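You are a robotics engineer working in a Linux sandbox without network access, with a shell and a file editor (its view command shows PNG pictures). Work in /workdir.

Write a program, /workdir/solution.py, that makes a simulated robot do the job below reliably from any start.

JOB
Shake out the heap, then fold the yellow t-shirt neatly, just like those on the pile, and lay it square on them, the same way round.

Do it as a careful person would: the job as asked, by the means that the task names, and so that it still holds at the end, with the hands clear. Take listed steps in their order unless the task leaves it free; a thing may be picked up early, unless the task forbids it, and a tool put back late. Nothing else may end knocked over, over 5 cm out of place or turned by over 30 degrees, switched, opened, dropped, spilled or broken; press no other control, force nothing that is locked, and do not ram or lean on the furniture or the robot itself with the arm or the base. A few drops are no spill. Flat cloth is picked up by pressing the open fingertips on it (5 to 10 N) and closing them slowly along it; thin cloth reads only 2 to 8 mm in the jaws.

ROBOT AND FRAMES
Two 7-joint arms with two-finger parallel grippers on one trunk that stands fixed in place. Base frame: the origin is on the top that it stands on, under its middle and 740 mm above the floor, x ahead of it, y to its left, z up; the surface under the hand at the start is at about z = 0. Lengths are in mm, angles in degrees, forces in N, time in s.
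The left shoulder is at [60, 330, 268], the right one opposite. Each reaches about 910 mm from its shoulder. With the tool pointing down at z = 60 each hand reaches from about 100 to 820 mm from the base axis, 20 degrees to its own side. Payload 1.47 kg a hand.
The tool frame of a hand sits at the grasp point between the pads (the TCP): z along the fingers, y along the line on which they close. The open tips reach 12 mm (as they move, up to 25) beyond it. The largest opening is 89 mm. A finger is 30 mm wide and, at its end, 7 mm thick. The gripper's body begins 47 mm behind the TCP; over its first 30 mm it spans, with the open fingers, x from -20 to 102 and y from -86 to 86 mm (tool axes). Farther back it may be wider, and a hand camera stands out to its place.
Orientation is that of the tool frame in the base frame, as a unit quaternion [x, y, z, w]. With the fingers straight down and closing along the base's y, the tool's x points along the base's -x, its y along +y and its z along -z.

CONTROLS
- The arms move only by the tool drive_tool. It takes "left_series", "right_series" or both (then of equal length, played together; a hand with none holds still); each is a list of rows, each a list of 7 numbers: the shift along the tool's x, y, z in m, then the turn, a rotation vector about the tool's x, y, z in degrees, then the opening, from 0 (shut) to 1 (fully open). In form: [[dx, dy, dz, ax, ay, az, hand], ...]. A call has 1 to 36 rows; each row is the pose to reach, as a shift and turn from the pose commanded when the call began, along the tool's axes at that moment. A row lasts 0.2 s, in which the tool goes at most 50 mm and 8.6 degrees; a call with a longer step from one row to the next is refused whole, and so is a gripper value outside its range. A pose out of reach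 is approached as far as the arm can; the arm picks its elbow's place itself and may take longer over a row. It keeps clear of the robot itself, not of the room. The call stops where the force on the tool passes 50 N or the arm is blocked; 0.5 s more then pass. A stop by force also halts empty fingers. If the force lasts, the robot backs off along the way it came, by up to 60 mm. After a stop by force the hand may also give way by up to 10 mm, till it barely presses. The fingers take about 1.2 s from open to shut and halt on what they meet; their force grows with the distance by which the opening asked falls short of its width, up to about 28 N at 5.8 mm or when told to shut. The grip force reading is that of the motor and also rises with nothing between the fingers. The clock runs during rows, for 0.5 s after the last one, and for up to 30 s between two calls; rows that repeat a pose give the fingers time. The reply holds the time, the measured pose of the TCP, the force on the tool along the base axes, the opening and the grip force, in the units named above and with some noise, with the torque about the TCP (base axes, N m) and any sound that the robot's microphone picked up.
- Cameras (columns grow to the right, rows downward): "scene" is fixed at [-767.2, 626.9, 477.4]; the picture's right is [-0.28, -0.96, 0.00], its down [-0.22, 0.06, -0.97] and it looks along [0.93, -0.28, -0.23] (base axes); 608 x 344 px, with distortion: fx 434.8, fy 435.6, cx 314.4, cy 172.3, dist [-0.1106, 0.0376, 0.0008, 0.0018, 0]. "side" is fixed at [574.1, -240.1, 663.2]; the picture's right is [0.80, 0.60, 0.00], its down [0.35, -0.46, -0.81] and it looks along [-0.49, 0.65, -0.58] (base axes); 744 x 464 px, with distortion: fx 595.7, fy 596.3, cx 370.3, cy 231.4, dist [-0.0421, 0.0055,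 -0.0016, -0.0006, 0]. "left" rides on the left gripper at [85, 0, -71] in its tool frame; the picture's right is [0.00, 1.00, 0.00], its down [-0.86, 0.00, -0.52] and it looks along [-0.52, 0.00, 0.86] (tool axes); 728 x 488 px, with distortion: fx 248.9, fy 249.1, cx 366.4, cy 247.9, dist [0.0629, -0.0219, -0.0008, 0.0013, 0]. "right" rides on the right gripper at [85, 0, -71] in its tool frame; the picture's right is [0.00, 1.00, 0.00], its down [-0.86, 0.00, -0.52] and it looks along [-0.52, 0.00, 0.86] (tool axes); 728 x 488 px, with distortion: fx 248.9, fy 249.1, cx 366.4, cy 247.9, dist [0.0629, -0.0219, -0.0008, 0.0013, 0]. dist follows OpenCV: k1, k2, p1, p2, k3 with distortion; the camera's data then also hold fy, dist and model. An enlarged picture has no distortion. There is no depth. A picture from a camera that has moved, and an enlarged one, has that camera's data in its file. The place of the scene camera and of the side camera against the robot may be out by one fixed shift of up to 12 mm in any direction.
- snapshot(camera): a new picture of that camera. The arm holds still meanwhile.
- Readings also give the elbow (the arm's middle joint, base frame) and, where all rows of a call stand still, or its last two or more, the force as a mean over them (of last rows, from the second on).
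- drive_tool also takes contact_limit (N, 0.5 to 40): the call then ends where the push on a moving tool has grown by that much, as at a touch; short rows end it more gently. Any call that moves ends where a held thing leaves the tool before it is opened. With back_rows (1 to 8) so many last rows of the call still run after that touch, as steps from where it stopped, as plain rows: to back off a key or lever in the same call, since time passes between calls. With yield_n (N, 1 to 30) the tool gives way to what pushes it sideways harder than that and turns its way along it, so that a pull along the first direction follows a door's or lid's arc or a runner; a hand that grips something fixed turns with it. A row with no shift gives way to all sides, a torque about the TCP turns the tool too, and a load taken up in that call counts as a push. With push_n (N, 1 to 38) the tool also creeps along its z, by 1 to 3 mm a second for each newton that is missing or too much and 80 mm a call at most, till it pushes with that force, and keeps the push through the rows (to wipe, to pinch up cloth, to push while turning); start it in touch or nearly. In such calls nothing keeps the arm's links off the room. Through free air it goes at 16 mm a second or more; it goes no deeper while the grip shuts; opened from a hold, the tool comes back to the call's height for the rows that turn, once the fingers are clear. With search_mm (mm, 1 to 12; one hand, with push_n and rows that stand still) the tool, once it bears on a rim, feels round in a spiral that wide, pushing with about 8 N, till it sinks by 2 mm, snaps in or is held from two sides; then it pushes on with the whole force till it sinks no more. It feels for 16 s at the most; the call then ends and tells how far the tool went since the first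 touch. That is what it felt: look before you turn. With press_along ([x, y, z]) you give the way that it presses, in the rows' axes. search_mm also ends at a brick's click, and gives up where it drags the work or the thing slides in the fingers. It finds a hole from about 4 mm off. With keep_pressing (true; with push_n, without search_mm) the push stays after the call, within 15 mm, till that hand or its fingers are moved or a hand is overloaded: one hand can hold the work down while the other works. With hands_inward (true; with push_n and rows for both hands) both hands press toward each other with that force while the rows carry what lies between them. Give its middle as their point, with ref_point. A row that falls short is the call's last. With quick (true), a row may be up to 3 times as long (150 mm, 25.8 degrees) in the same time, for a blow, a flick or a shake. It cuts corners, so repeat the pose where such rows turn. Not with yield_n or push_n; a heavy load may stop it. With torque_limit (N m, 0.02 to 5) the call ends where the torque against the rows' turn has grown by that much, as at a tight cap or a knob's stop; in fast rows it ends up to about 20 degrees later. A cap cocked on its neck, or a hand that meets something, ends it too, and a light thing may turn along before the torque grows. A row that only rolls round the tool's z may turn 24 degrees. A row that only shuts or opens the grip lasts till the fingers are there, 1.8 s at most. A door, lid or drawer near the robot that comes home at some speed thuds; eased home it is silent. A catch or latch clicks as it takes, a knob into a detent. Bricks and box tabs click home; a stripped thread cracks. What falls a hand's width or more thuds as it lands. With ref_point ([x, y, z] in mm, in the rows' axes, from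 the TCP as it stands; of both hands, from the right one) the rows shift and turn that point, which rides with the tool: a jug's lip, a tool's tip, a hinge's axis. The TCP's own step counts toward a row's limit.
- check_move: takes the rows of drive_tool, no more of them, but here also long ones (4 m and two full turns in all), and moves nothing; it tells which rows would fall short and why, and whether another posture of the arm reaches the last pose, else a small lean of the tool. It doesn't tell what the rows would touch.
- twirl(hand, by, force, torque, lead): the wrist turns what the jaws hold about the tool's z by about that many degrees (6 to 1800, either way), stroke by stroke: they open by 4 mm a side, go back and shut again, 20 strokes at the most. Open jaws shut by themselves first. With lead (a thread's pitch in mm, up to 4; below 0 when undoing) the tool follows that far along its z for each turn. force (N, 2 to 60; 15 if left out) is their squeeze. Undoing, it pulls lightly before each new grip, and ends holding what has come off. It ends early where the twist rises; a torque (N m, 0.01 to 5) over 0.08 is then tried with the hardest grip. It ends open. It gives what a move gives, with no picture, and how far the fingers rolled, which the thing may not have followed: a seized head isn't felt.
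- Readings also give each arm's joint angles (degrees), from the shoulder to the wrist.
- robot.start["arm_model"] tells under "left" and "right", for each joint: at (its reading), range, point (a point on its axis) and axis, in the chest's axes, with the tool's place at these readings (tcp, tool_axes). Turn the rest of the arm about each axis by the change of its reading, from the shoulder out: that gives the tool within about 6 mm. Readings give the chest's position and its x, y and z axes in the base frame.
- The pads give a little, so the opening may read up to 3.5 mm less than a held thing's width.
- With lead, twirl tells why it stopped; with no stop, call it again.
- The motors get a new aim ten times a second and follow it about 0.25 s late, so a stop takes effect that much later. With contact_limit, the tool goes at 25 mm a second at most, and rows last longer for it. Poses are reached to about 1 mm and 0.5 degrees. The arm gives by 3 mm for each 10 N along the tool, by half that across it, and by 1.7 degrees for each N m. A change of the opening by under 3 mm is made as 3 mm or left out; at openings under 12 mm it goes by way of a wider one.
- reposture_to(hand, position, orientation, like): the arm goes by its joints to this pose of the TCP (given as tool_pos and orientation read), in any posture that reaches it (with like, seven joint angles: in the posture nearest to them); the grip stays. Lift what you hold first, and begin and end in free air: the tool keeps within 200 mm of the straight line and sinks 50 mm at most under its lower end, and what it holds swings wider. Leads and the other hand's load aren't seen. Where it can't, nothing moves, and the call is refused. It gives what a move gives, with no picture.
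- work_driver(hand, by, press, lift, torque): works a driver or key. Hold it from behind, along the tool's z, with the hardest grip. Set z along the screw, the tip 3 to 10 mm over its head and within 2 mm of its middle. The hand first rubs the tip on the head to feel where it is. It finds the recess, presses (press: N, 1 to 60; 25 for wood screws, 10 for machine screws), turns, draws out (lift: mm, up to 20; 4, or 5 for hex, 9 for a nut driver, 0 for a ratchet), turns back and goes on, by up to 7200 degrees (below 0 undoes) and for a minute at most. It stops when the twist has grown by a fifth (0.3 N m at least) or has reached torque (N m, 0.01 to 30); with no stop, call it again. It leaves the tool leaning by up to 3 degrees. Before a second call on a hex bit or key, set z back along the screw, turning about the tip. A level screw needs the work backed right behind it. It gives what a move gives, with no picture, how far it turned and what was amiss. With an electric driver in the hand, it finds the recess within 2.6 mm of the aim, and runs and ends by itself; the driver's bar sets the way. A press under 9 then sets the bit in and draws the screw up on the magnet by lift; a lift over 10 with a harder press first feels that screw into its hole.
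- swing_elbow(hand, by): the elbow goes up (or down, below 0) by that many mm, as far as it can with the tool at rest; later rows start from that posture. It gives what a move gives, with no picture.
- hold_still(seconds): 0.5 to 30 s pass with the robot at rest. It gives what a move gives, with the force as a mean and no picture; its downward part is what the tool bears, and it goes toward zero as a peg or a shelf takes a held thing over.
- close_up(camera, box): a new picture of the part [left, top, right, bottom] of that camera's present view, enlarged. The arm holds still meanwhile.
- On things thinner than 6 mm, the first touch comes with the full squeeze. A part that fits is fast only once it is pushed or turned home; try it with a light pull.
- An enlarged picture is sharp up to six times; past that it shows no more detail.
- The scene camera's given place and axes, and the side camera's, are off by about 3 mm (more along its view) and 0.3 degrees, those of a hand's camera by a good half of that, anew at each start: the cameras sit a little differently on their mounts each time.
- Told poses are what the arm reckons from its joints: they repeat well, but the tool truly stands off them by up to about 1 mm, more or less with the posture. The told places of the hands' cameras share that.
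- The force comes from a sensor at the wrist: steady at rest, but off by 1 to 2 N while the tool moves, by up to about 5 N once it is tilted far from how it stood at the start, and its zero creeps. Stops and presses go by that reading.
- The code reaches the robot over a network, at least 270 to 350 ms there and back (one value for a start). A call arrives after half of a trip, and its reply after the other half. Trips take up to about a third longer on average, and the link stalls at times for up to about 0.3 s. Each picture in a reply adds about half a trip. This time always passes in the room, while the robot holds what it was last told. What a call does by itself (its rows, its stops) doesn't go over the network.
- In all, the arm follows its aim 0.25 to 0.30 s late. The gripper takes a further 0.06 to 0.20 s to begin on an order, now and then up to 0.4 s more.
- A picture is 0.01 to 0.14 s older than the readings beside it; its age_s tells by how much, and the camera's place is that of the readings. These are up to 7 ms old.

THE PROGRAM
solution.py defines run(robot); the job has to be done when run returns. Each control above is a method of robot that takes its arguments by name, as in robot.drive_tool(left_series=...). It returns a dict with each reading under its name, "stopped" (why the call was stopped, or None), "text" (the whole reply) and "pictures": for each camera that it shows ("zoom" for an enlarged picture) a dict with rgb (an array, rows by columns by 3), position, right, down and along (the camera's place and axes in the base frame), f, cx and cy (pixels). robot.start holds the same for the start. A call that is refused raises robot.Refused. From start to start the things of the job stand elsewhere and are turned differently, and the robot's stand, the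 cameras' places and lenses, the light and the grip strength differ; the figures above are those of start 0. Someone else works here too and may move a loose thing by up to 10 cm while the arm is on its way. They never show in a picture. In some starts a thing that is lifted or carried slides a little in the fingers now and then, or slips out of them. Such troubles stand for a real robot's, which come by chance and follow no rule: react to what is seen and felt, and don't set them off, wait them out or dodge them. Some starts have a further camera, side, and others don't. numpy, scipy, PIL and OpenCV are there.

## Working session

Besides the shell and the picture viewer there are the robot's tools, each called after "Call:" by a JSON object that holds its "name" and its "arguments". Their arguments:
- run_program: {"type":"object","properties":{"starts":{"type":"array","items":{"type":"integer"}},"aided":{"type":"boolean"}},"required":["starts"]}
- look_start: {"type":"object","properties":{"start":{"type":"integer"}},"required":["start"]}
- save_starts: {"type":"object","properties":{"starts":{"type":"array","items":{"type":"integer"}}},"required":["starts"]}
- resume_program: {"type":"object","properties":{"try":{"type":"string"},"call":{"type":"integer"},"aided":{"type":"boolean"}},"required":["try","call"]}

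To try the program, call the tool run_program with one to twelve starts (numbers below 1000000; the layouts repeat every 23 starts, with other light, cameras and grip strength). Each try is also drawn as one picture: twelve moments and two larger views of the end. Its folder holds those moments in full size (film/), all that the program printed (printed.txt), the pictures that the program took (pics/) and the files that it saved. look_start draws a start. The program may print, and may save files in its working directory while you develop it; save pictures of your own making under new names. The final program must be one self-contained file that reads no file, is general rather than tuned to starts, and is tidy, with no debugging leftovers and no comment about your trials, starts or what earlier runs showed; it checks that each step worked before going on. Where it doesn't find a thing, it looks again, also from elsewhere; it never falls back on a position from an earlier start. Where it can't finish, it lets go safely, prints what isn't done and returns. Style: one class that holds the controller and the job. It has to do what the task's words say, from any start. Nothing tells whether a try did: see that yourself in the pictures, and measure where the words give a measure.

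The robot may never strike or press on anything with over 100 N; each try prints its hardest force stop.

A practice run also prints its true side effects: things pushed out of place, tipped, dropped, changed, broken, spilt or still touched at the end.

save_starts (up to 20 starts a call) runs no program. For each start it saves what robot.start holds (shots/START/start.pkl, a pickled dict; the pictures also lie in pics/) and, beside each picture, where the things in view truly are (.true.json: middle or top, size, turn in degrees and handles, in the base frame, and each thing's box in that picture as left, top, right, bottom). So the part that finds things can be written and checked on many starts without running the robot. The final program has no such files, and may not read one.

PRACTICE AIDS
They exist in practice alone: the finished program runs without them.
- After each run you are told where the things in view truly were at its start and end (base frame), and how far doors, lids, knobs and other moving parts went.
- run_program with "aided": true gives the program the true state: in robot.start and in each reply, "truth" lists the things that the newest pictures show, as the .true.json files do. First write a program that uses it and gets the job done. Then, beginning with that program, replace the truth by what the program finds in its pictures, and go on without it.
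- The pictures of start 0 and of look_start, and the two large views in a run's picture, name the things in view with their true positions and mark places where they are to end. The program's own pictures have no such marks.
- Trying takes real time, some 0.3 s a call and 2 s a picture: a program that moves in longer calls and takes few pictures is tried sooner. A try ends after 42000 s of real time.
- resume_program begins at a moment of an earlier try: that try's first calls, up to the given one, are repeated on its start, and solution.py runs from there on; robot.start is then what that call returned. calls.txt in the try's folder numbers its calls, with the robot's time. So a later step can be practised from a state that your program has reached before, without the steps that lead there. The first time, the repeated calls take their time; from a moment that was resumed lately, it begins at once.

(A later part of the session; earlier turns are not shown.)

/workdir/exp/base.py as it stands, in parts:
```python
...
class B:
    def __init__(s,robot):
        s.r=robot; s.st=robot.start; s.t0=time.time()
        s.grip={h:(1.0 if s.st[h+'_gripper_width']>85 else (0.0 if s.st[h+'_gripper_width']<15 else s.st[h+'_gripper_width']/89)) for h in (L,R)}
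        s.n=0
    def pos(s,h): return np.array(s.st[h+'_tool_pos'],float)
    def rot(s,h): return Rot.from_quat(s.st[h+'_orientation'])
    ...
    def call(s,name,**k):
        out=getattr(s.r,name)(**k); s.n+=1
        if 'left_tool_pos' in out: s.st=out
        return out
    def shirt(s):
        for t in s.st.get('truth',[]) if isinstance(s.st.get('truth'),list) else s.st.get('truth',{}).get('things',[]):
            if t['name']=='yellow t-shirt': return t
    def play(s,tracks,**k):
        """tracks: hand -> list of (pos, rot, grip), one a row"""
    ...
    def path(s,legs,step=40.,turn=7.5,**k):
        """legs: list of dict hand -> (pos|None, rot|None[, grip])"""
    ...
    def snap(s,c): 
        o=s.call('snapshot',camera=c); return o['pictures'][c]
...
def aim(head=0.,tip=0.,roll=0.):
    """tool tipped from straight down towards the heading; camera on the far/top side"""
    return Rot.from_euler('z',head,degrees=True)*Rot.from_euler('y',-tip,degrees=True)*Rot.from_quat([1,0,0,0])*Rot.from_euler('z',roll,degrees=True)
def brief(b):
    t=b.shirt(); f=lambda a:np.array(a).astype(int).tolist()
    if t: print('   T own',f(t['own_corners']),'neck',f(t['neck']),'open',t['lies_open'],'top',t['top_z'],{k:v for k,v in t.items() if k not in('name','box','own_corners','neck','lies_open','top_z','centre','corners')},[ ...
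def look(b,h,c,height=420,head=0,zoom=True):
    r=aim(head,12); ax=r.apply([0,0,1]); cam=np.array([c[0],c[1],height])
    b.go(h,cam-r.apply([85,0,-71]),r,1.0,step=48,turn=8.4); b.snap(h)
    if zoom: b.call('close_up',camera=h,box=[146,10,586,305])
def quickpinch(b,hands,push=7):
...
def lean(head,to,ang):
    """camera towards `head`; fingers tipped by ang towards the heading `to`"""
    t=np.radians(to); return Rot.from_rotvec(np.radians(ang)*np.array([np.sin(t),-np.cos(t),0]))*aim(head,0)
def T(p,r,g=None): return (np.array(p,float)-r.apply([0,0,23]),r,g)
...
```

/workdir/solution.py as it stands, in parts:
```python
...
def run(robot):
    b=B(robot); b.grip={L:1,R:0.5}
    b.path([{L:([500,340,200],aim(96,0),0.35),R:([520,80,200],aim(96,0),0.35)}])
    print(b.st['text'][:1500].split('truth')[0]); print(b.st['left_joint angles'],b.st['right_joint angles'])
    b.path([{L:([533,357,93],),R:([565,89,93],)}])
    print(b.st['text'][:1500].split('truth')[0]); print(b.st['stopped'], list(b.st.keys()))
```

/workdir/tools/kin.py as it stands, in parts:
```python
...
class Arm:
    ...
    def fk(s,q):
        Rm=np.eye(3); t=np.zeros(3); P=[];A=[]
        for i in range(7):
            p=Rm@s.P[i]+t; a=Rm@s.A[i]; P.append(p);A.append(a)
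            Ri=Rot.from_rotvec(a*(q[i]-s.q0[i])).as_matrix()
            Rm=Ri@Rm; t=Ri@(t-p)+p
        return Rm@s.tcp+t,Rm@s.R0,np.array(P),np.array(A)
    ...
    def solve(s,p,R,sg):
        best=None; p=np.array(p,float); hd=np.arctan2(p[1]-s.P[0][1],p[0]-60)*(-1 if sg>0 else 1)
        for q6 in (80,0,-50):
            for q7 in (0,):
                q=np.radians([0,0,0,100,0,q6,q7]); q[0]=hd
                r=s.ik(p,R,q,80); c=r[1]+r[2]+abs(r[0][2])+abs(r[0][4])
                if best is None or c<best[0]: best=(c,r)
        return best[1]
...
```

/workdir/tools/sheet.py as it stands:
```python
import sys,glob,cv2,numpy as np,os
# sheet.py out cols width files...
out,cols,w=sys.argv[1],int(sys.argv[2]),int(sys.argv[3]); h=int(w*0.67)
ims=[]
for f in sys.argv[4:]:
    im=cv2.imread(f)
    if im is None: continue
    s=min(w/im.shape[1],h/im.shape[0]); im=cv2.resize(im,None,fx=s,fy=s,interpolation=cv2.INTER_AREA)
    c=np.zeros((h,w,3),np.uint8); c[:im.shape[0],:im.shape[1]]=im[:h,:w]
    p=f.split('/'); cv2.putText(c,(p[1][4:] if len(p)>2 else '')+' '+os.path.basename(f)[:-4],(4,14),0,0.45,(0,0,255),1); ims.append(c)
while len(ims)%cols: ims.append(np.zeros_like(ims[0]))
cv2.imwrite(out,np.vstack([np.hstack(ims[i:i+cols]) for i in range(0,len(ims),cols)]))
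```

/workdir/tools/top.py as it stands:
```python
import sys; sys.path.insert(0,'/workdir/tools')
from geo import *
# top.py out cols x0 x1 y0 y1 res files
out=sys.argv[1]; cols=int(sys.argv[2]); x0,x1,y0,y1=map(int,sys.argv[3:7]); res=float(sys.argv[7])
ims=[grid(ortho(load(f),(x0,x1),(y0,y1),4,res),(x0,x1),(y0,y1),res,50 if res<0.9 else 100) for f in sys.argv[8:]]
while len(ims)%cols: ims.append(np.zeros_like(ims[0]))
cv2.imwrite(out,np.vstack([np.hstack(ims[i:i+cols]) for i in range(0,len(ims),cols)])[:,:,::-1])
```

```bash
cd /workdir && python3 - <<'EOF'
import sys; sys.path.insert(0,'tools'); sys.path.insert(0,'exp')
from kin import *
from base import aim,lean
np.set_printoptions(precision=0,suppress=True,linewidth=200)
for h,sg in (('left',1),('right',-1)):
    a=Arm(h); print(np.degrees(a.lim).tolist())
    for p,r in (([400,sg*230,400],aim(0,12)),([400,sg*200,380],aim(0,0)),([400,sg*200,380],aim(90,0)),([400,sg*200,380],aim(-90,0))):
        q,e,ea,P=a.solve(p,r,sg); print(h,p,np.degrees(q),round(e),round(ea))
a=Arm('left'); print(a.fk(np.zeros(7))[2],a.fk(np.zeros(7))[0])
EOF
cat > exp/base2.py <<'EOF'
class Trouble(Exception): pass
def hd(a): return np.array([np.cos(np.radians(a)),np.sin(np.radians(a)),0.])
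def J(b): return ' '.join(h[0]+str(np.round(b.st[h+'_joint angles']).astype(int).tolist()).replace(' ','') for h in (L,R))
def log(b,tag):
    st=b.st
    print(f"[{b.n} {st['time_s']:.0f}s r{time.time()-b.t0:.0f}] {tag} "+' '.join(f"{h[0]}{np.round(st[h+'_tool_pos']).astype(int).tolist()}F{np.linalg.norm(st[h+'_contact_force']):.0f} w{st[h+'_gripper_width']}".replace(', ',',') for h in (L,R)),J(b),flush=True)
def tr(b):
    t=b.shirt(); f=lambda a:str(np.array(a).astype(int).tolist()).replace(' ','')
    if t: print('   T',f(t['own_corners']),'neck',f(t['neck']),'open',t['lies_open'],'top',t['top_z'],'box',f(np.array(t['corners'])[:,:2]),flush=True)
def mv(b,legs,tag=None,**k):
    b.path(legs,**k)
    bad=b.st.get('stopped') or ' '.join(l for l in b.st['text'].split('\n') if 'out of reach' in l or 'short' in l[:200] and 'truth' not in l[:10])
    if tag or bad: log(b,tag or '')
    if bad: print('   !!',bad[:300]); raise Trouble(bad[:100])
HOME={L:([400,230,400],aim(0,12)),R:([360,-200,330],aim(0,0))}
def repost(b,h,force=False):
    q=b.st[h+'_joint angles']
    if force or abs(q[2])>35 or abs(q[4])>35:
        p,r=HOME[h]; like=[18,-15,0,105,0,70,18 if h==R else 18]
        b.call('reposture_to',hand=h,position=list(map(float,p)),orientation=r.as_quat().tolist(),like=like); log(b,'repost '+h)
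def view(b,tag,pic=True):
    mv(b,[{h:(*HOME[h],1.0 if h==L else 0.35) for h in (L,R)}],tag,step=48,turn=8.4); tr(b)
    for h in (L,R): repost(b,h)
    if pic: b.call('close_up',camera=L,box=[146,10,586,305])
def take(b,spec,w=30,push=7,z=0):
    mv(b,[{h:T([p[0],p[1],z+90],r,w/89) for h,(p,r) in spec.items()},{h:T([p[0],p[1],z+11],r) for h,(p,r) in spec.items()}|{'step':30}],step=48,turn=8.4)
    b.play({h:[(b.pos(h),b.rot(h),b.grip[h])]*1+[(b.pos(h),b.rot(h),0)] for h in spec},push_n=push); log(b,'pinch')
    if any(b.st[h+'_gripper_width']<1 for h in spec): raise Trouble('empty')
def drop(b,hands,away,w=0.2):
    away=np.array(away,float)
    mv(b,[{h:(None,None,w) for h in hands}])
    mv(b,[{h:(b.pos(h)+away*18+[0,0,14],) for h in hands}|{'step':15},{h:(b.pos(h)+away*30+[0,0,110],) for h in hands}])
class F:
    """shirt frame: collar origin, heading of the hem"""
    def __init__(s,o,th): s.o=np.array([o[0],o[1],0.]); s.th=th; s.u=hd(th); s.v=hd(th+90)
    def __call__(s,u,v,z=0): return s.o+u*s.u+v*s.v+[0,0,z]
def own(b): return np.array(b.shirt()['own_corners'],float)
def truthframe(b):
    c=own(b); n=np.array(b.shirt()['neck']); m=(c[0]+c[1])/2; d=m-n; th=np.degrees(np.arctan2(d[1],d[0]))
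    return F(m-415*hd(th),th)
EOF
cat > exp/e8.py <<'EOF'
def run(robot):
    b=B(robot); b.grip={L:1,R:0.5}
    view(b,'home',False)
    take(b,{L:([533,361],aim(96,0)),R:([560,92],aim(96,0))})
    f=F([216,178],10); hw=134
    def at(u,z,t=0): return {L:T(f(u,hw,z),lean(100,10,t)),R:T(f(u,-hw,z),lean(100,40,t*0.5+10))}
    mv(b,[at(320,100),at(200,270),at(70,440,-10)],'hang'); tr(b)
    mv(b,[at(70,480,-10),at(70,410,-10),at(70,410,-10),at(70,480,-10),at(70,480,-10),at(70,410,-10),at(70,410,-10),at(60,450,-10)],'shaken',step=140,quick=True); tr(b)
    b.snap('scene')
    mv(b,[at(-15,425,-25),at(20,370,-20)|{'step':30},at(350,62)|{'step':35},at(393,10,10)|{'step':20}],'laid'); tr(b)
    drop(b,[L,R],f.u); view(b,'flat')
EOF
cat exp/base.py exp/base2.py exp/e8.py > solution.py
```

```text
[[-175.0, 175.0], [-116.00000000000001, 118.00000000000001], [-175.0, 175.0], [-3.0000000000000004, 181.0], [-175.0, 175.0], [-95.0, 178.0], [-175.0, 175.0]]
left [400, 230, 400] [ 17. -32.   1. 121.  -3.  79.  19.] 0 0
left [400, 200, 380] [ 21. -21.   0. 113.   0.  88.  21.] 0 0
left [400, 200, 380] [ 21. -21.   0. 113.   0.  88. 111.] 0 0
left [400, 200, 380] [ 21. -21.  -0. 113.  -0.  88. -69.] 0 0
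[[-175.0, 175.0], [-116.00000000000001, 118.00000000000001], [-175.0, 175.0], [-3.0000000000000004, 181.0], [-175.0, 175.0], [-95.0, 178.0], [-175.0, 175.0]]
right [400, -230, 400] [ 17. -32.   1. 121.  -3.  79.  19.] 0 0
right [400, -200, 380] [ 21. -21.   0. 113.  -0.  88.  21.] 0 0
right [400, -200, 380] [ 21. -21.  -0. 113.  -0.  88. -69.] 0 0
right [400, -200, 380] [ 21. -21.   0. 113.   0.  88. 111.] 0 0
[[  60.  330.  268.]
 [  60.  330.  268.]
 [  60.  330.  561.]
 [ 113.  330.  561.]
 [  35.  330.  903.]
 [  35.  330.  903.]
 [ -41.  330. 1000.]] [ -41.  330. 1150.]
```

Call:
{"name": "resume_program", "arguments": {"try": "runs/006_start7", "call": 59, "aided": true}}

```text
start 7: the program ran to its end; ended at 156 s after 12 calls; force stops 0; side effects: none; picture: runs/010_start7/film.png
truly, at the start (base frame, mm): yellow t-shirt middle [266.0, 172.0, 28.0], its own corners (two of the hem, then the upper outer ends) [[201.0, 181.0, 2.0], [242.0, 99.0, 2.0], [276.0, 76.0, 1.0], [210.0, 247.0, 1.0]], the middle of its top edge [368.0, 167.0, 2.0], 20% lying open; address label middle [495.0, -10.0, 75.0], turned -90.0 degrees; label feeder middle [521.0, -10.0, 38.0], turned -90.0 degrees; folded yellow t-shirt middle [365.0, 474.0, 31.0], turned -89.0 degrees; brown carton left top flap middle [382.0, -175.0, 8.0], turned to 0.0 degrees (shut 90.0, open 0.0); folded yellow t-shirt middle [371.0, 474.0, 10.0], turned -89.0 degrees; brown carton front top flap middle [386.0, -205.0, 2.0], turned to 0.0 degrees (shut 90.0, open 0.0); brown carton left wall middle [295.0, -175.0, 8.0], turned to 2.0 degrees (shut 90.0, open 0.0); brown carton middle [295.0, -205.0, 2.0], turned -90.0 degrees; brown carton left bottom flap middle [207.0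, -175.0, 8.0], turned to 0.0 degrees (shut 90.0, open 0.0); brown carton front bottom flap middle [204.0, -205.0, 2.0], turned to 0.0 degrees (shut 90.0, open 0.0)
truly, at the end (base frame, mm): yellow t-shirt middle [414.0, 201.0, 5.0], its own corners (two of the hem, then the upper outer ends) [[639.0, 95.0, 3.0], [601.0, 399.0, 2.0], [293.0, 356.0, 1.0], [363.0, 33.0, 1.0]], the middle of its top edge [220.0, 160.0, 2.0], 91% lying open; brown carton left top flap middle [382.0, -175.0, 8.0], turned to 0.0 degrees (shut 90.0, open 0.0); brown carton left wall middle [295.0, -175.0, 8.0], turned to 2.0 degrees (shut 90.0, open 0.0); brown carton front top flap middle [386.0, -205.0, 2.0], turned to 0.0 degrees (shut 90.0, open 0.0); brown carton middle [295.0, -205.0, 2.0], turned -90.0 degrees; address label middle [495.0, -10.0, 75.0], turned -90.0 degrees; brown carton left bottom flap middle [207.0, -175.0, 8.0], turned to 0.0 degrees (shut 90.0, open 0.0); brown carton back top flap middle [386.0, -365.0, 11.0], turned to 0.0 degrees (shut 90.0, open 0.0); brown carton front bottom flap middle [204.0, -205.0, 2.0], turned to 0.0 degrees (shut 90.0, open 0.0); brown carton back wall middle [295.0, -365.0, 11.0], turned to 178.0 degrees (shut 90.0, open 0.0); label feeder middle [521.0, -10.0, 38.0], turned -90.0 degrees; brown carton back bottom flap middle [204.0, -365.0, 11.0], turned to 0.0 degrees (shut 90.0, open 0.0); folded yellow t-shirt middle [366.0, 476.0, 31.0], turned -90.0 degrees
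truly, parts that move: brown carton left top flap turns from 90 (shut) to 0 (open) degrees: 0 at the start, 0 to 0 on the way, 0 at the end; brown carton front top flap turns from 90 (shut) to 0 (open) degrees: 0 at the start, 0 to 0 on the way, 0 at the end; brown carton left wall turns from 90 (shut) to 0 (open) degrees: 2 at the start, 2 to 2 on the way, 2 at the end; brown carton left bottom flap turns from 90 (shut) to 0 (open) degrees: 0 at the start, 0 to 0 on the way, 0 at the end; brown carton front bottom flap turns from 90 (shut) to 0 (open) degrees: 0 at the start, 0 to 0 on the way, 0 at the end; brown carton back wall turns from 90 (shut) to 0 (open) degrees: 178 at the start, 178 to 178 on the way, 178 at the end; brown carton back top flap turns from 90 (shut) to 0 (open) degrees: 0 at the start, 0 to 0 on the way, 0 at the end; brown carton back bottom flap turns from 90 (shut) to 0 (open) degrees: 0 at the start, 0 to 0 on the way, 0 at the end
[1 120s r2] home l[400,230,400]F0 w88.4 r[360,-201,330]F0 w31.6 l[-10,-35,19,121,9,80,7] r[85,-45,-41,126,-28,91,53]
   T [[580,72,2],[551,384,4],[286,345,15],[300,-19,1]] neck [380,203,11] open 0.69 top 39.0 box [[293,-37],[587,71],[551,384],[244,369]]
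[2 124s r4] repost right l[399,230,400]F0 w88.4 r[360,-201,330]F0 w31.6 l[-10,-35,19,121,9,80,7] r[-4,-32,20,128,11,83,12]
[4 136s r106] pinch l[536,360,27]F7 w4.0 r[561,93,27]F8 w4.4 l[-29,23,25,127,-17,33,105] r[21,54,28,75,-27,57,-42]
[5 140s r160] hang l[265,323,460]F0 w4.0 r[305,57,458]F0 w4.0 l[-30,-38,15,107,9,120,84] r[11,-4,45,83,1,95,-44]
   T [[310,30,433],[261,346,423],[248,360,98],[297,24,104]] neck [276,179,33] open 0.16 top 444.0 box [[245,3],[318,36],[256,368],[197,346]]
[6 142s r188] shaken l[257,322,472]F0 w4.0 r[297,55,473]F0 w4.0 l[-30,-38,14,105,9,122,85] r[11,-4,45,80,1,98,-43]
   T [[302,28,448],[252,344,436],[255,364,111],[322,24,121]] neck [289,178,46] open 0.13 top 460.0 box [[262,4],[330,26],[261,373],[207,344]]
[8 148s r255] laid l[576,378,33]F0 w3.6 r[621,112,32]F0 w4.0 l[-27,24,21,126,-24,22,113] r[19,56,27,76,-32,40,-45]
   T [[630,87,3],[588,401,2],[293,356,1],[363,33,1]] neck [220,160,2] open 0.9 top 32.0 box [[314,-7],[637,93],[588,401],[234,346]]
[11 156s r288] flat l[400,230,400]F0 w88.8 r[361,-200,330]F1 w30.0 l[-13,-35,21,121,11,80,5] r[-3,-32,20,127,10,83,13]
   T [[639,95,3],[601,399,2],[293,356,1],[363,33,1]] neck [220,160,2] open 0.91 top 32.0 box [[314,-7],[650,98],[601,399],[234,346]]
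```

```bash
cd /workdir && ls runs/010_start7/pics; python3 tools/top.py viz/a.png 1 130 710 -120 600 0.8 runs/010_start7/pics/*zoom.png; python3 tools/sheet.py viz/b.png 2 600 runs/010_start7/pics/*scene.png runs/010_start7/pics/*zoom.png
```

```text
082_scene.json
082_scene.png
091_scene.json
091_scene.png
097_zoom.json
097_zoom.png
```

View /workdir/viz/a.png

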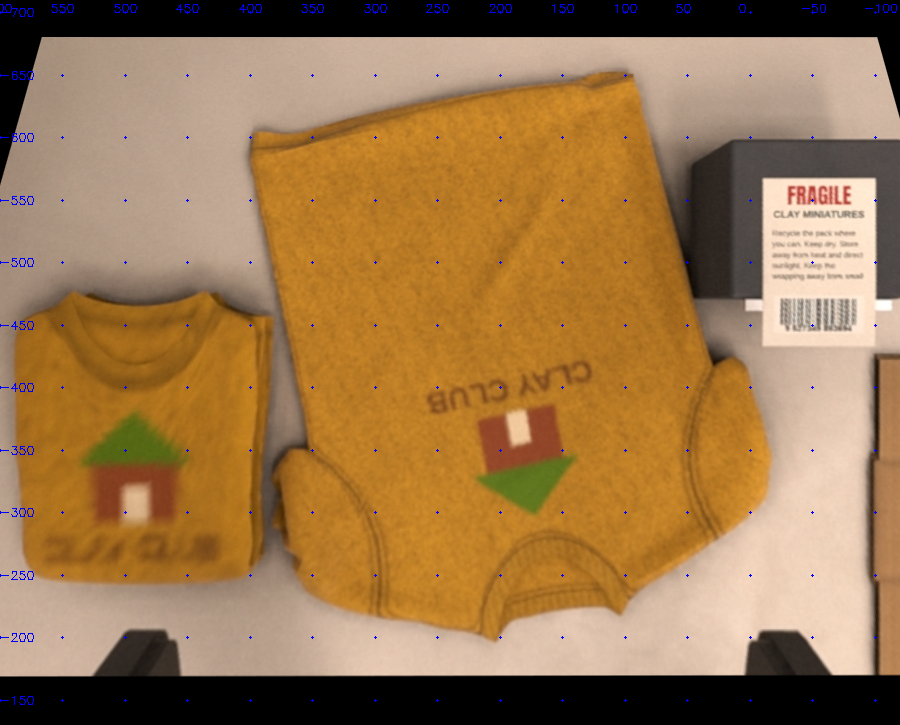

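```bash
cd /workdir && tail -2 runs/010_start7/calls.txt && cat > exp/e9.py <<'EOF'
def run(robot):
    b=B(robot); b.grip={L:1,R:0.35}
    f=F([214,159],12.3); g=F([216,175],10)
    take(b,{L:(f(393,-143),aim(12,0)),R:(f(62,-143),aim(12,0))},w=26)
    def at(f,v,z,t=0,k=0): return {L:T(f(393,v,z),lean(f.th,f.th+90,t)),R:T(f(62,v,z),lean(f.th,f.th+75,t*0.7+k))}
    mv(b,[at(f,-110,90),at(g,-50,230,0,10),at(g,-90,370,0,15)],'hang'); tr(b)
    b.call('hold_still',seconds=0.5); b.snap('scene')
    mv(b,[at(g,-172,335,0,10),at(g,-160,285,0,10)|{'step':25},at(g,40,95,5,15)|{'step':35},at(g,100,42,10,15)|{'step':20}],'laid'); tr(b)
    mv(b,[at(g,88,38,10,15)|{'step':12},at(g,72,28,10,15)|{'step':12},at(g,62,12,10,15)|{'step':12}],'fold'); tr(b); b.snap(L); b.snap(R)
    drop(b,[L,R],-g.v); view(b,'left flap')
EOF
cat exp/base.py exp/base2.py exp/e9.py > solution.py
```

```text
70 155.8 s drive_tool
71 156.1 s close_up
```

Call:
{"name": "resume_program", "arguments": {"try": "runs/010_start7", "call": 71, "aided": true}}

```text
start 7: the program crashed; ended at 159 s after 1 calls; force stops 1, the hardest at 143 N; side effects: none; picture: runs/011_start7/film.png
truly, at the start (base frame, mm): yellow t-shirt middle [266.0, 172.0, 28.0], its own corners (two of the hem, then the upper outer ends) [[201.0, 181.0, 2.0], [242.0, 99.0, 2.0], [276.0, 76.0, 1.0], [210.0, 247.0, 1.0]], the middle of its top edge [368.0, 167.0, 2.0], 20% lying open; address label middle [495.0, -10.0, 75.0], turned -90.0 degrees; label feeder middle [521.0, -10.0, 38.0], turned -90.0 degrees; folded yellow t-shirt middle [365.0, 474.0, 31.0], turned -89.0 degrees; brown carton left top flap middle [382.0, -175.0, 8.0], turned to 0.0 degrees (shut 90.0, open 0.0); folded yellow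 t-shirt middle [371.0, 474.0, 10.0], turned -89.0 degrees; brown carton front top flap middle [386.0, -205.0, 2.0], turned to 0.0 degrees (shut 90.0, open 0.0); brown carton left wall middle [295.0, -175.0, 8.0], turned to 2.0 degrees (shut 90.0, open 0.0); brown carton middle [295.0, -205.0, 2.0], turned -90.0 degrees; brown carton left bottom flap middle [207.0, -175.0, 8.0], turned to 0.0 degrees (shut 90.0, open 0.0); brown carton front bottom flap middle [204.0, -205.0, 2.0], turned to 0.0 degrees (shut 90.0, open 0.0)
truly, at the end (base frame, mm): yellow t-shirt middle [414.0, 201.0, 5.0], its own corners (two of the hem, then the upper outer ends) [[639.0, 95.0, 3.0], [601.0, 399.0, 2.0], [293.0, 356.0, 1.0], [363.0, 33.0, 1.0]], the middle of its top edge [220.0, 160.0, 2.0], 91% lying open; label feeder middle [521.0, -10.0, 38.0], turned -90.0 degrees; address label middle [495.0, -10.0, 75.0], turned -90.0 degrees; brown carton left wall middle [295.0, -175.0, 8.0], turned to 2.0 degrees (shut 90.0, open 0.0); brown carton left top flap middle [382.0, -175.0, 8.0], turned to 0.0 degrees (shut 90.0, open 0.0); brown carton left bottom flap middle [207.0, -175.0, 8.0], turned to 0.0 degrees (shut 90.0, open 0.0); brown carton middle [295.0, -205.0, 2.0], turned -90.0 degrees; brown carton front top flap middle [386.0, -205.0, 2.0], turned to 0.0 degrees (shut 90.0, open 0.0); brown carton front bottom flap middle [204.0, -205.0, 2.0], turned to 0.0 degrees (shut 90.0, open 0.0); brown carton back wall middle [295.0, -365.0, 11.0], turned to 178.0 degrees (shut 90.0, open 0.0); brown carton back top flap middle [386.0, -365.0, 11.0], turned to 0.0 degrees (shut 90.0, open 0.0); brown carton back bottom flap middle [204.0, -365.0, 11.0], turned to 0.0 degrees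 (shut 90.0, open 0.0); folded yellow t-shirt middle [366.0, 476.0, 31.0], turned -90.0 degrees
truly, parts that move: brown carton left top flap turns from 90 (shut) to 0 (open) degrees: 0 at the start, 0 to 0 on the way, 0 at the end; brown carton front top flap turns from 90 (shut) to 0 (open) degrees: 0 at the start, 0 to 0 on the way, 0 at the end; brown carton left wall turns from 90 (shut) to 0 (open) degrees: 2 at the start, 2 to 2 on the way, 2 at the end; brown carton left bottom flap turns from 90 (shut) to 0 (open) degrees: 0 at the start, 0 to 0 on the way, 0 at the end; brown carton front bottom flap turns from 90 (shut) to 0 (open) degrees: 0 at the start, 0 to 0 on the way, 0 at the end; brown carton back wall turns from 90 (shut) to 0 (open) degrees: 178 at the start, 178 to 178 on the way, 178 at the end; brown carton back top flap turns from 90 (shut) to 0 (open) degrees: 0 at the start, 0 to 0 on the way, 0 at the end; brown carton back bottom flap turns from 90 (shut) to 0 (open) degrees: 0 at the start, 0 to 0 on the way, 0 at the end
[1 159s r2]  l[613,111,128]F2 w25.6 r[308,18,123]F1 w26.8 l[-4,33,32,93,-20,59,46] r[-1,2,55,134,-2,45,45]
   !! stopped in row 10 (left hand): the force on the tool passed its limit at 143 N (the readings are from after the stop); the commanded pose is now the measured one
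Traceback (most recent call last):
  File "solution.py", line 127, in run
    take(b,{L:(f(393,-143),aim(12,0)),R:(f(62,-143),aim(12,0))},w=26)
    ~~~~^^^^^^^^^^^^^^^^^^^^^^^^^^^^^^^^^^^^^^^^^^^^^^^^^^^^^^^^^^^^^
  File "solution.py", line 109, in take
    mv(b,[{h:T([p[0],p[1],z+90],r,w/89) for h,(p,r) in spec.items()},{h:T([p[0],p[1],z+11],r) for h,(p,r) in spec.items()}|{'step':30}],step=48,turn=8.4)
    ~~^^^^^^^^^^^^^^^^^^^^^^^^^^^^^^^^^^^^^^^^^^^^^^^^^^^^^^^^^^^^^^^^^^^^^^^^^^^^^^^^^^^^^^^^^^^^^^^^^^^^^^^^^^^^^^^^^^^^^^^^^^^^^^^^^^^^^^^^^^^^^^^^^^^
  File "solution.py", line 97, in mv
    if bad: print('   !!',bad[:300]); raise Trouble(bad[:100])
                                      ^^^^^^^^^^^^^^^^^^^^^^^^
<run_path>.Trouble: stopped in row 10 (left hand): the force on the tool passed its limit at 143 N (the readings are fro
```

```bash
cd /workdir && ls runs/011_start7/film | tail -4; python3 tools/sheet.py viz/b.png 2 700 $(ls runs/011_start7/film/*.png | tail -2)
```

```text
08_156s.png
09_156s.png
10_159s.png
11_159s.png
```

View /workdir/viz/b.png

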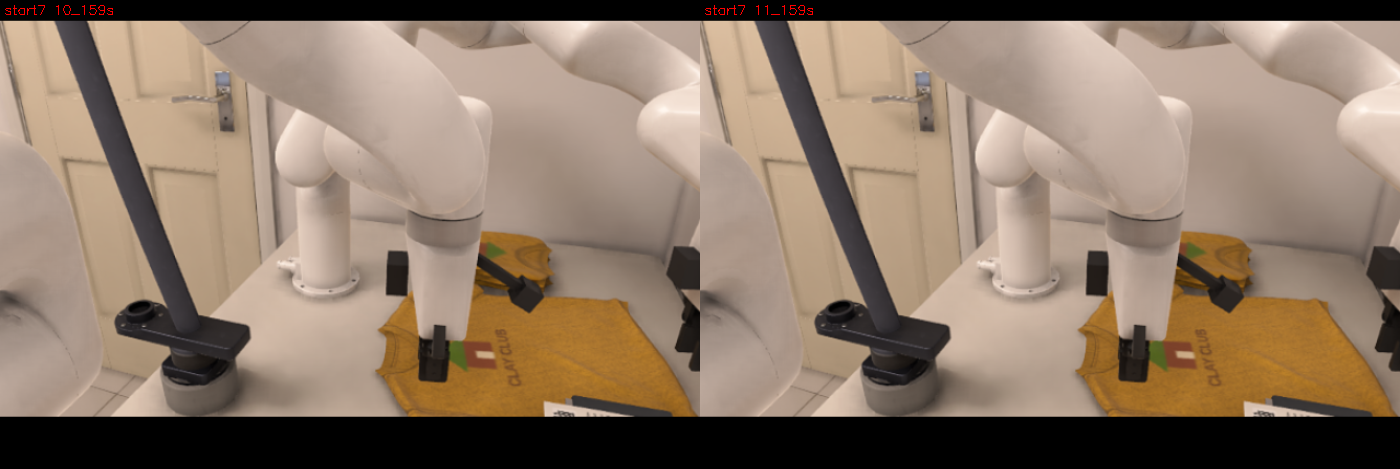

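```bash
cd /workdir && cat >> exp/base2.py <<'EOF'
YEDGE=630
HULL=np.array([[x,y,z] for x,ys,z in [(104,(-20,20),-71),(95,(-20,20),-52),(-78,(-30,30),-85),(-78,(-30,30),-140),(0,(-80,80),-50),(55,(-45,45),-200),(-55,(-45,45),-200)] for y in ys],float)
_play=B.play
def play(s,tracks,**k):
    for h,t in tracks.items():
        for p,r,g in t:
            P=p+r.apply(HULL)
            if P[:,0].max()>712 or P[:,1].max()>YEDGE+10 or P[:,2].min()<10: raise Trouble(f'guard {h} {np.round(p)} {np.round(P.max(0))} {P[:,2].min()}')
    return _play(s,tracks,**k)
B.play=play
def pose(head,fwd=0,side=0):
    """camera towards head; fingers tipped forward (along head) and to its left"""
    return Rot.from_rotvec(np.radians(side)*hd(head))*aim(head,fwd)
EOF
cat > exp/e9.py <<'EOF'
def run(robot):
    b=B(robot); b.grip={L:1,R:0.35}
    f=F([214,159],12.3); g=F([216,175],10)
    take(b,{L:(f(390,-143),aim(12,20)),R:(f(62,-143),aim(12,0))},w=26,z=3)
    def at(f,v,z,t=0,k=0): return {L:T(f(390,v,z),pose(f.th,20,t)),R:T(f(62,v,z),pose(f.th,0,t*0.7+k))}
    mv(b,[at(f,-110,90),at(g,-50,230,0,10),at(g,-90,370,0,15)],'hang'); tr(b)
    b.call('hold_still',seconds=0.5); b.snap('scene')
    mv(b,[at(g,-172,335,0,10),at(g,-160,285,0,10)|{'step':25},at(g,40,95,5,15)|{'step':35},at(g,100,42,10,15)|{'step':20}],'laid'); tr(b)
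    mv(b,[at(g,88,38,10,15)|{'step':12},at(g,72,28,10,15)|{'step':12},at(g,62,14,10,15)|{'step':12}],'fold'); tr(b); b.snap(L); b.snap(R)
    drop(b,[L,R],-g.v); view(b,'left flap')
EOF
cat exp/base.py exp/base2.py exp/e9.py > solution.py
```

```text
(no output)
```

Call:
{"name": "resume_program", "arguments": {"try": "runs/010_start7", "call": 71, "aided": true}}

```text
start 7: the program crashed; ended at 162 s after 2 calls; force stops 0; side effects: cs shirt is still touched; picture: runs/012_start7/film.png
truly, at the start (base frame, mm): yellow t-shirt middle [266.0, 172.0, 28.0], its own corners (two of the hem, then the upper outer ends) [[201.0, 181.0, 2.0], [242.0, 99.0, 2.0], [276.0, 76.0, 1.0], [210.0, 247.0, 1.0]], the middle of its top edge [368.0, 167.0, 2.0], 20% lying open; address label middle [495.0, -10.0, 75.0], turned -90.0 degrees; label feeder middle [521.0, -10.0, 38.0], turned -90.0 degrees; folded yellow t-shirt middle [365.0, 474.0, 31.0], turned -89.0 degrees; brown carton left top flap middle [382.0, -175.0, 8.0], turned to 0.0 degrees (shut 90.0, open 0.0); folded yellow t-shirt middle [371.0, 474.0, 10.0], turned -89.0 degrees; brown carton front top flap middle [386.0, -205.0, 2.0], turned to 0.0 degrees (shut 90.0, open 0.0); brown carton left wall middle [295.0, -175.0, 8.0], turned to 2.0 degrees (shut 90.0, open 0.0); brown carton middle [295.0, -205.0, 2.0], turned -90.0 degrees; brown carton left bottom flap middle [207.0, -175.0, 8.0], turned to 0.0 degrees (shut 90.0, open 0.0); brown carton front bottom flap middle [204.0, -205.0, 2.0], turned to 0.0 degrees (shut 90.0, open 0.0)
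truly, at the end (base frame, mm): yellow t-shirt middle [414.0, 201.0, 5.0], its own corners (two of the hem, then the upper outer ends) [[652.0, 98.0, 4.0], [601.0, 399.0, 2.0], [293.0, 356.0, 1.0], [363.0, 33.0, 1.0]], the middle of its top edge [220.0, 160.0, 2.0], 92% lying open; label feeder middle [521.0, -10.0, 38.0], turned -90.0 degrees; address label middle [495.0, -10.0, 75.0], turned -90.0 degrees; brown carton left wall middle [295.0, -175.0, 8.0], turned to 2.0 degrees (shut 90.0, open 0.0); brown carton left top flap middle [382.0, -175.0, 8.0], turned to 0.0 degrees (shut 90.0, open 0.0); brown carton left bottom flap middle [207.0, -175.0, 8.0], turned to 0.0 degrees (shut 90.0, open 0.0); brown carton middle [295.0, -205.0, 2.0], turned -90.0 degrees; brown carton front top flap middle [386.0, -205.0, 2.0], turned to 0.0 degrees (shut 90.0, open 0.0); brown carton front bottom flap middle [204.0, -205.0, 2.0], turned to 0.0 degrees (shut 90.0, open 0.0); brown carton back wall middle [295.0, -365.0, 11.0], turned to 178.0 degrees (shut 90.0, open 0.0); brown carton back top flap middle [386.0, -365.0, 11.0], turned to 0.0 degrees (shut 90.0, open 0.0); brown carton back bottom flap middle [204.0, -365.0, 11.0], turned to 0.0 degrees (shut 90.0, open 0.0); folded yellow t-shirt middle [371.0, 474.0, 10.0], turned -90.0 degrees; folded yellow t-shirt middle [366.0, 476.0, 31.0], turned -90.0 degrees
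truly, parts that move: brown carton left top flap turns from 90 (shut) to 0 (open) degrees: 0 at the start, 0 to 0 on the way, 0 at the end; brown carton front top flap turns from 90 (shut) to 0 (open) degrees: 0 at the start, 0 to 0 on the way, 0 at the end; brown carton left wall turns from 90 (shut) to 0 (open) degrees: 2 at the start, 2 to 2 on the way, 2 at the end; brown carton left bottom flap turns from 90 (shut) to 0 (open) degrees: 0 at the start, 0 to 0 on the way, 0 at the end; brown carton front bottom flap turns from 90 (shut) to 0 (open) degrees: 0 at the start, 0 to 0 on the way, 0 at the end; brown carton back top flap turns from 90 (shut) to 0 (open) degrees: 0 at the start, 0 to 0 on the way, 0 at the end; brown carton back wall turns from 90 (shut) to 0 (open) degrees: 178 at the start, 178 to 178 on the way, 178 at the end; brown carton back bottom flap turns from 90 (shut) to 0 (open) degrees: 0 at the start, 0 to 0 on the way, 0 at the end
[2 162s r36] pinch l[622,100,30]F6 w2.0 r[306,33,26]F7 w0.0 l[-2,38,28,107,-57,32,78] r[11,22,43,135,-28,32,64]
Traceback (most recent call last):
  File "solution.py", line 140, in run
    take(b,{L:(f(390,-143),aim(12,20)),R:(f(62,-143),aim(12,0))},w=26,z=3)
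    ~~~~^^^^^^^^^^^^^^^^^^^^^^^^^^^^^^^^^^^^^^^^^^^^^^^^^^^^^^^^^^^^^^^^^^
  File "solution.py", line 111, in take
    if any(b.st[h+'_gripper_width']<1 for h in spec): raise Trouble('empty')
                                                      ^^^^^^^^^^^^^^^^^^^^^^
<run_path>.Trouble: empty
```

```bash
cd /workdir && cat >> exp/base2.py <<'EOF'
def take(b,spec,w=36,push=8,z=0,n=6):
    mv(b,[{h:T([p[0],p[1],z+90],r,w/89) for h,(p,r) in spec.items()},{h:T([p[0],p[1],z+12],r) for h,(p,r) in spec.items()}|{'step':30}],step=48,turn=8.4)
    todo=list(spec)
    for k in range(3):
        b.play({h:[(b.pos(h),b.rot(h),b.grip[h]*(1-i/n)) for i in [0]+list(range(n+1))] for h in todo},push_n=push); log(b,'pinch')
        todo=[h for h in todo if b.st[h+'_gripper_width']<1]
        if not todo: return
        w+=10
        mv(b,[{h:(b.pos(h)+[0,0,10],) for h in todo},{h:(None,None,w/89) for h in todo}|{'n':3}])
    raise Trouble('empty')
EOF
sed -i 's/,w=26,z=3)/,w=34,z=0)/; s/f(390,-143)/f(390,-140)/' exp/e9.py
cat exp/base.py exp/base2.py exp/e9.py > solution.py
```

```text
(no output)
```

Call:
{"name": "resume_program", "arguments": {"try": "runs/010_start7", "call": 71, "aided": true}}

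```text
start 7: the program ran to its end; ended at 184 s after 13 calls; force stops 0; side effects: none; picture: runs/013_start7/film.png
truly, at the start (base frame, mm): yellow t-shirt middle [266.0, 172.0, 28.0], its own corners (two of the hem, then the upper outer ends) [[201.0, 181.0, 2.0], [242.0, 99.0, 2.0], [276.0, 76.0, 1.0], [210.0, 247.0, 1.0]], the middle of its top edge [368.0, 167.0, 2.0], 20% lying open; address label middle [495.0, -10.0, 75.0], turned -90.0 degrees; label feeder middle [521.0, -10.0, 38.0], turned -90.0 degrees; folded yellow t-shirt middle [365.0, 474.0, 31.0], turned -89.0 degrees; brown carton left top flap middle [382.0, -175.0, 8.0], turned to 0.0 degrees (shut 90.0, open 0.0); folded yellow t-shirt middle [371.0, 474.0, 10.0], turned -89.0 degrees; brown carton front top flap middle [386.0, -205.0, 2.0], turned to 0.0 degrees (shut 90.0, open 0.0); brown carton left wall middle [295.0, -175.0, 8.0], turned to 2.0 degrees (shut 90.0, open 0.0); brown carton middle [295.0, -205.0, 2.0], turned -90.0 degrees; brown carton left bottom flap middle [207.0, -175.0, 8.0], turned to 0.0 degrees (shut 90.0, open 0.0); brown carton front bottom flap middle [204.0, -205.0, 2.0], turned to 0.0 degrees (shut 90.0, open 0.0)
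truly, at the end (base frame, mm): yellow t-shirt middle [419.0, 192.0, 6.0], its own corners (two of the hem, then the upper outer ends) [[623.0, 295.0, 7.0], [660.0, 82.0, 4.0], [314.0, 134.0, 1.0], [294.0, 207.0, 11.0]], the middle of its top edge [228.0, 166.0, 2.0], 73% lying open; brown carton left top flap middle [382.0, -175.0, 8.0], turned to 0.0 degrees (shut 90.0, open 0.0); brown carton front top flap middle [386.0, -205.0, 2.0], turned to 0.0 degrees (shut 90.0, open 0.0); brown carton left wall middle [295.0, -175.0, 8.0], turned to 2.0 degrees (shut 90.0, open 0.0); brown carton middle [295.0, -205.0, 2.0], turned -90.0 degrees; address label middle [495.0, -10.0, 75.0], turned -90.0 degrees; brown carton left bottom flap middle [207.0, -175.0, 8.0], turned to 0.0 degrees (shut 90.0, open 0.0); brown carton back top flap middle [386.0, -365.0, 11.0], turned to 0.0 degrees (shut 90.0, open 0.0); brown carton front bottom flap middle [204.0, -205.0, 2.0], turned to 0.0 degrees (shut 90.0, open 0.0); brown carton back wall middle [295.0, -365.0, 11.0], turned to 178.0 degrees (shut 90.0, open 0.0); label feeder middle [521.0, -10.0, 38.0], turned -90.0 degrees; brown carton back bottom flap middle [204.0, -365.0, 11.0], turned to 0.0 degrees (shut 90.0, open 0.0); folded yellow t-shirt middle [366.0, 476.0, 31.0], turned -90.0 degrees
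truly, parts that move: brown carton left top flap turns from 90 (shut) to 0 (open) degrees: 0 at the start, 0 to 0 on the way, 0 at the end; brown carton front top flap turns from 90 (shut) to 0 (open) degrees: 0 at the start, 0 to 0 on the way, 0 at the end; brown carton left wall turns from 90 (shut) to 0 (open) degrees: 2 at the start, 2 to 2 on the way, 2 at the end; brown carton left bottom flap turns from 90 (shut) to 0 (open) degrees: 0 at the start, 0 to 0 on the way, 0 at the end; brown carton front bottom flap turns from 90 (shut) to 0 (open) degrees: 0 at the start, 0 to 0 on the way, 0 at the end; brown carton back top flap turns from 90 (shut) to 0 (open) degrees: 0 at the start, 0 to 0 on the way, 0 at the end; brown carton back wall turns from 90 (shut) to 0 (open) degrees: 178 at the start, 178 to 178 on the way, 178 at the end; brown carton back bottom flap turns from 90 (shut) to 0 (open) degrees: 0 at the start, 0 to 0 on the way, 0 at the end
[2 164s r59] pinch l[621,104,30]F8 w2.4 r[306,34,27]F9 w2.8 l[-2,38,28,107,-57,32,78] r[12,22,42,134,-28,32,64]
[3 167s r95] hang l[606,154,386]F0 w2.4 r[295,90,389]F0 w2.4 l[-19,7,44,91,-17,68,39] r[3,-12,47,102,21,77,37]
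   T [[644,160,361],[637,175,73],[327,129,1],[314,77,273]] neck [236,100,234] open 0.13 top 373.0 box [[225,99],[642,152],[630,198],[221,104]]
[6 173s r157] laid l[576,337,64]F0 w2.4 r[262,276,63]F0 w2.4 l[-27,19,28,129,-57,25,57] r[36,41,36,105,-24,24,72]
   T [[613,345,37],[660,82,4],[314,135,1],[292,210,13]] neck [227,168,2] open 0.74 top 49.0 box [[278,34],[658,76],[617,357],[226,285]]
[7 176s r181] fold l[583,298,35]F1 w2.4 r[267,238,36]F1 w2.4 l[-20,25,26,126,-64,27,67] r[31,40,36,113,-26,17,71]
   T [[618,301,9],[660,82,4],[314,134,1],[293,206,10]] neck [228,166,2] open 0.7 top 28.0 box [[278,34],[658,76],[619,337],[220,260]]
[12 183s r234] left flap l[400,230,401]F0 w88.4 r[361,-200,331]F1 w31.6 l[-15,-36,22,121,12,80,4] r[-17,-35,29,127,17,85,6]
   T [[623,295,7],[660,82,4],[314,134,1],[294,207,11]] neck [228,166,2] open 0.73 top 35.0 box [[278,34],[658,76],[621,344],[224,282]]
```

```bash
cd /workdir && python3 tools/top.py viz/a.png 1 160 690 -60 600 0.8 runs/013_start7/pics/*zoom.png; ls runs/013_start7/pics/*.png; tail -1 runs/013_start7/calls.txt
```

```text
runs/013_start7/pics/099_zoom.png
runs/013_start7/pics/105_scene.png
runs/013_start7/pics/108_left.png
runs/013_start7/pics/109_right.png
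runs/013_start7/pics/114_zoom.png
84 183.5 s close_up
```

View /workdir/viz/a.png

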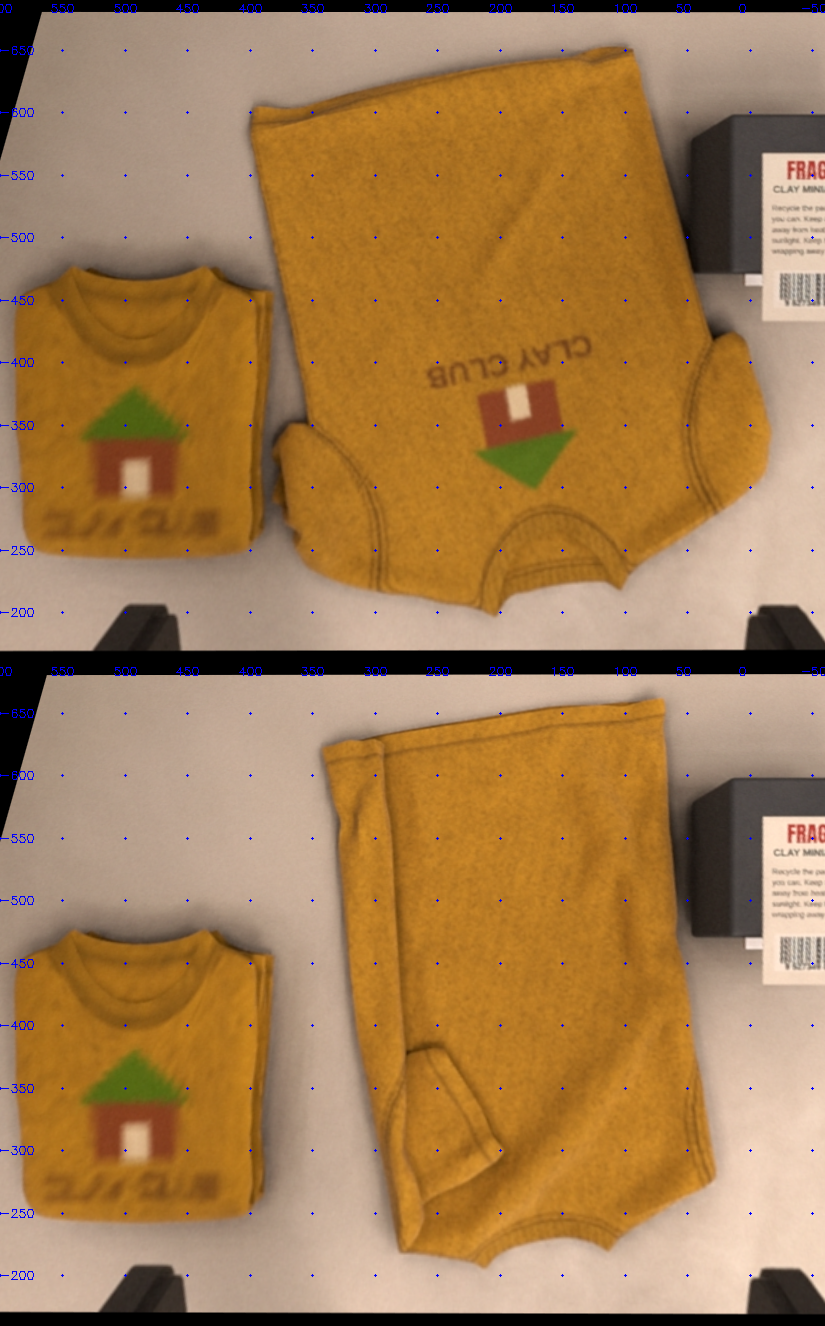

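```bash
cd /workdir && cat > exp/e10.py <<'EOF'
def run(robot):
    b=B(robot); b.grip={L:1,R:0.35}
    f=F([213,162],8.5)
    take(b,{L:(f(402,-142),aim(8.5,24)),R:(f(72,-126),aim(8.5,0))},w=34)
    def at(a,t):
        c,s=np.cos(np.radians(a)),np.sin(np.radians(a))
        return {L:T(f(402,-88-48*c,8+42*s+a/30),pose(f.th,24,-t)),R:T(f(72,-88-36*c,8+34*s+a/20),pose(f.th,0,-t)),'step':15}
    mv(b,[at(30,0),at(60,5),at(90,15),at(120,25),at(150,35),at(175,40)],'fold'); tr(b); b.snap(L); b.snap(R)
    drop(b,[L,R],f.v,0.25); view(b,'right flap')
    # hem onto collar
    vc=14
    take(b,{L:(f(398,vc+68),aim(98,0)),R:(f(398,vc-68),lean(-82,20,15))},w=36)
    def at(a,t):
        c,s=np.cos(np.radians(a)),np.sin(np.radians(a))
        return {L:T(f(228+170*c,vc+68,8+140*s+a/10),lean(98,8,t)),R:T(f(228+170*c,vc-68,8+140*s+a/10),lean(-82,15,max(t,15))),'step':30}
    mv(b,[at(20,0),at(45,0),at(70,0),at(95,0),at(120,10),at(145,20),at(165,30),at(177,35)],'half'); tr(b); b.snap('scene')
    drop(b,[L,R],-f.u,0.25); view(b,'halved')
EOF
cat exp/base.py exp/base2.py exp/e10.py > solution.py
```

```text
(no output)
```

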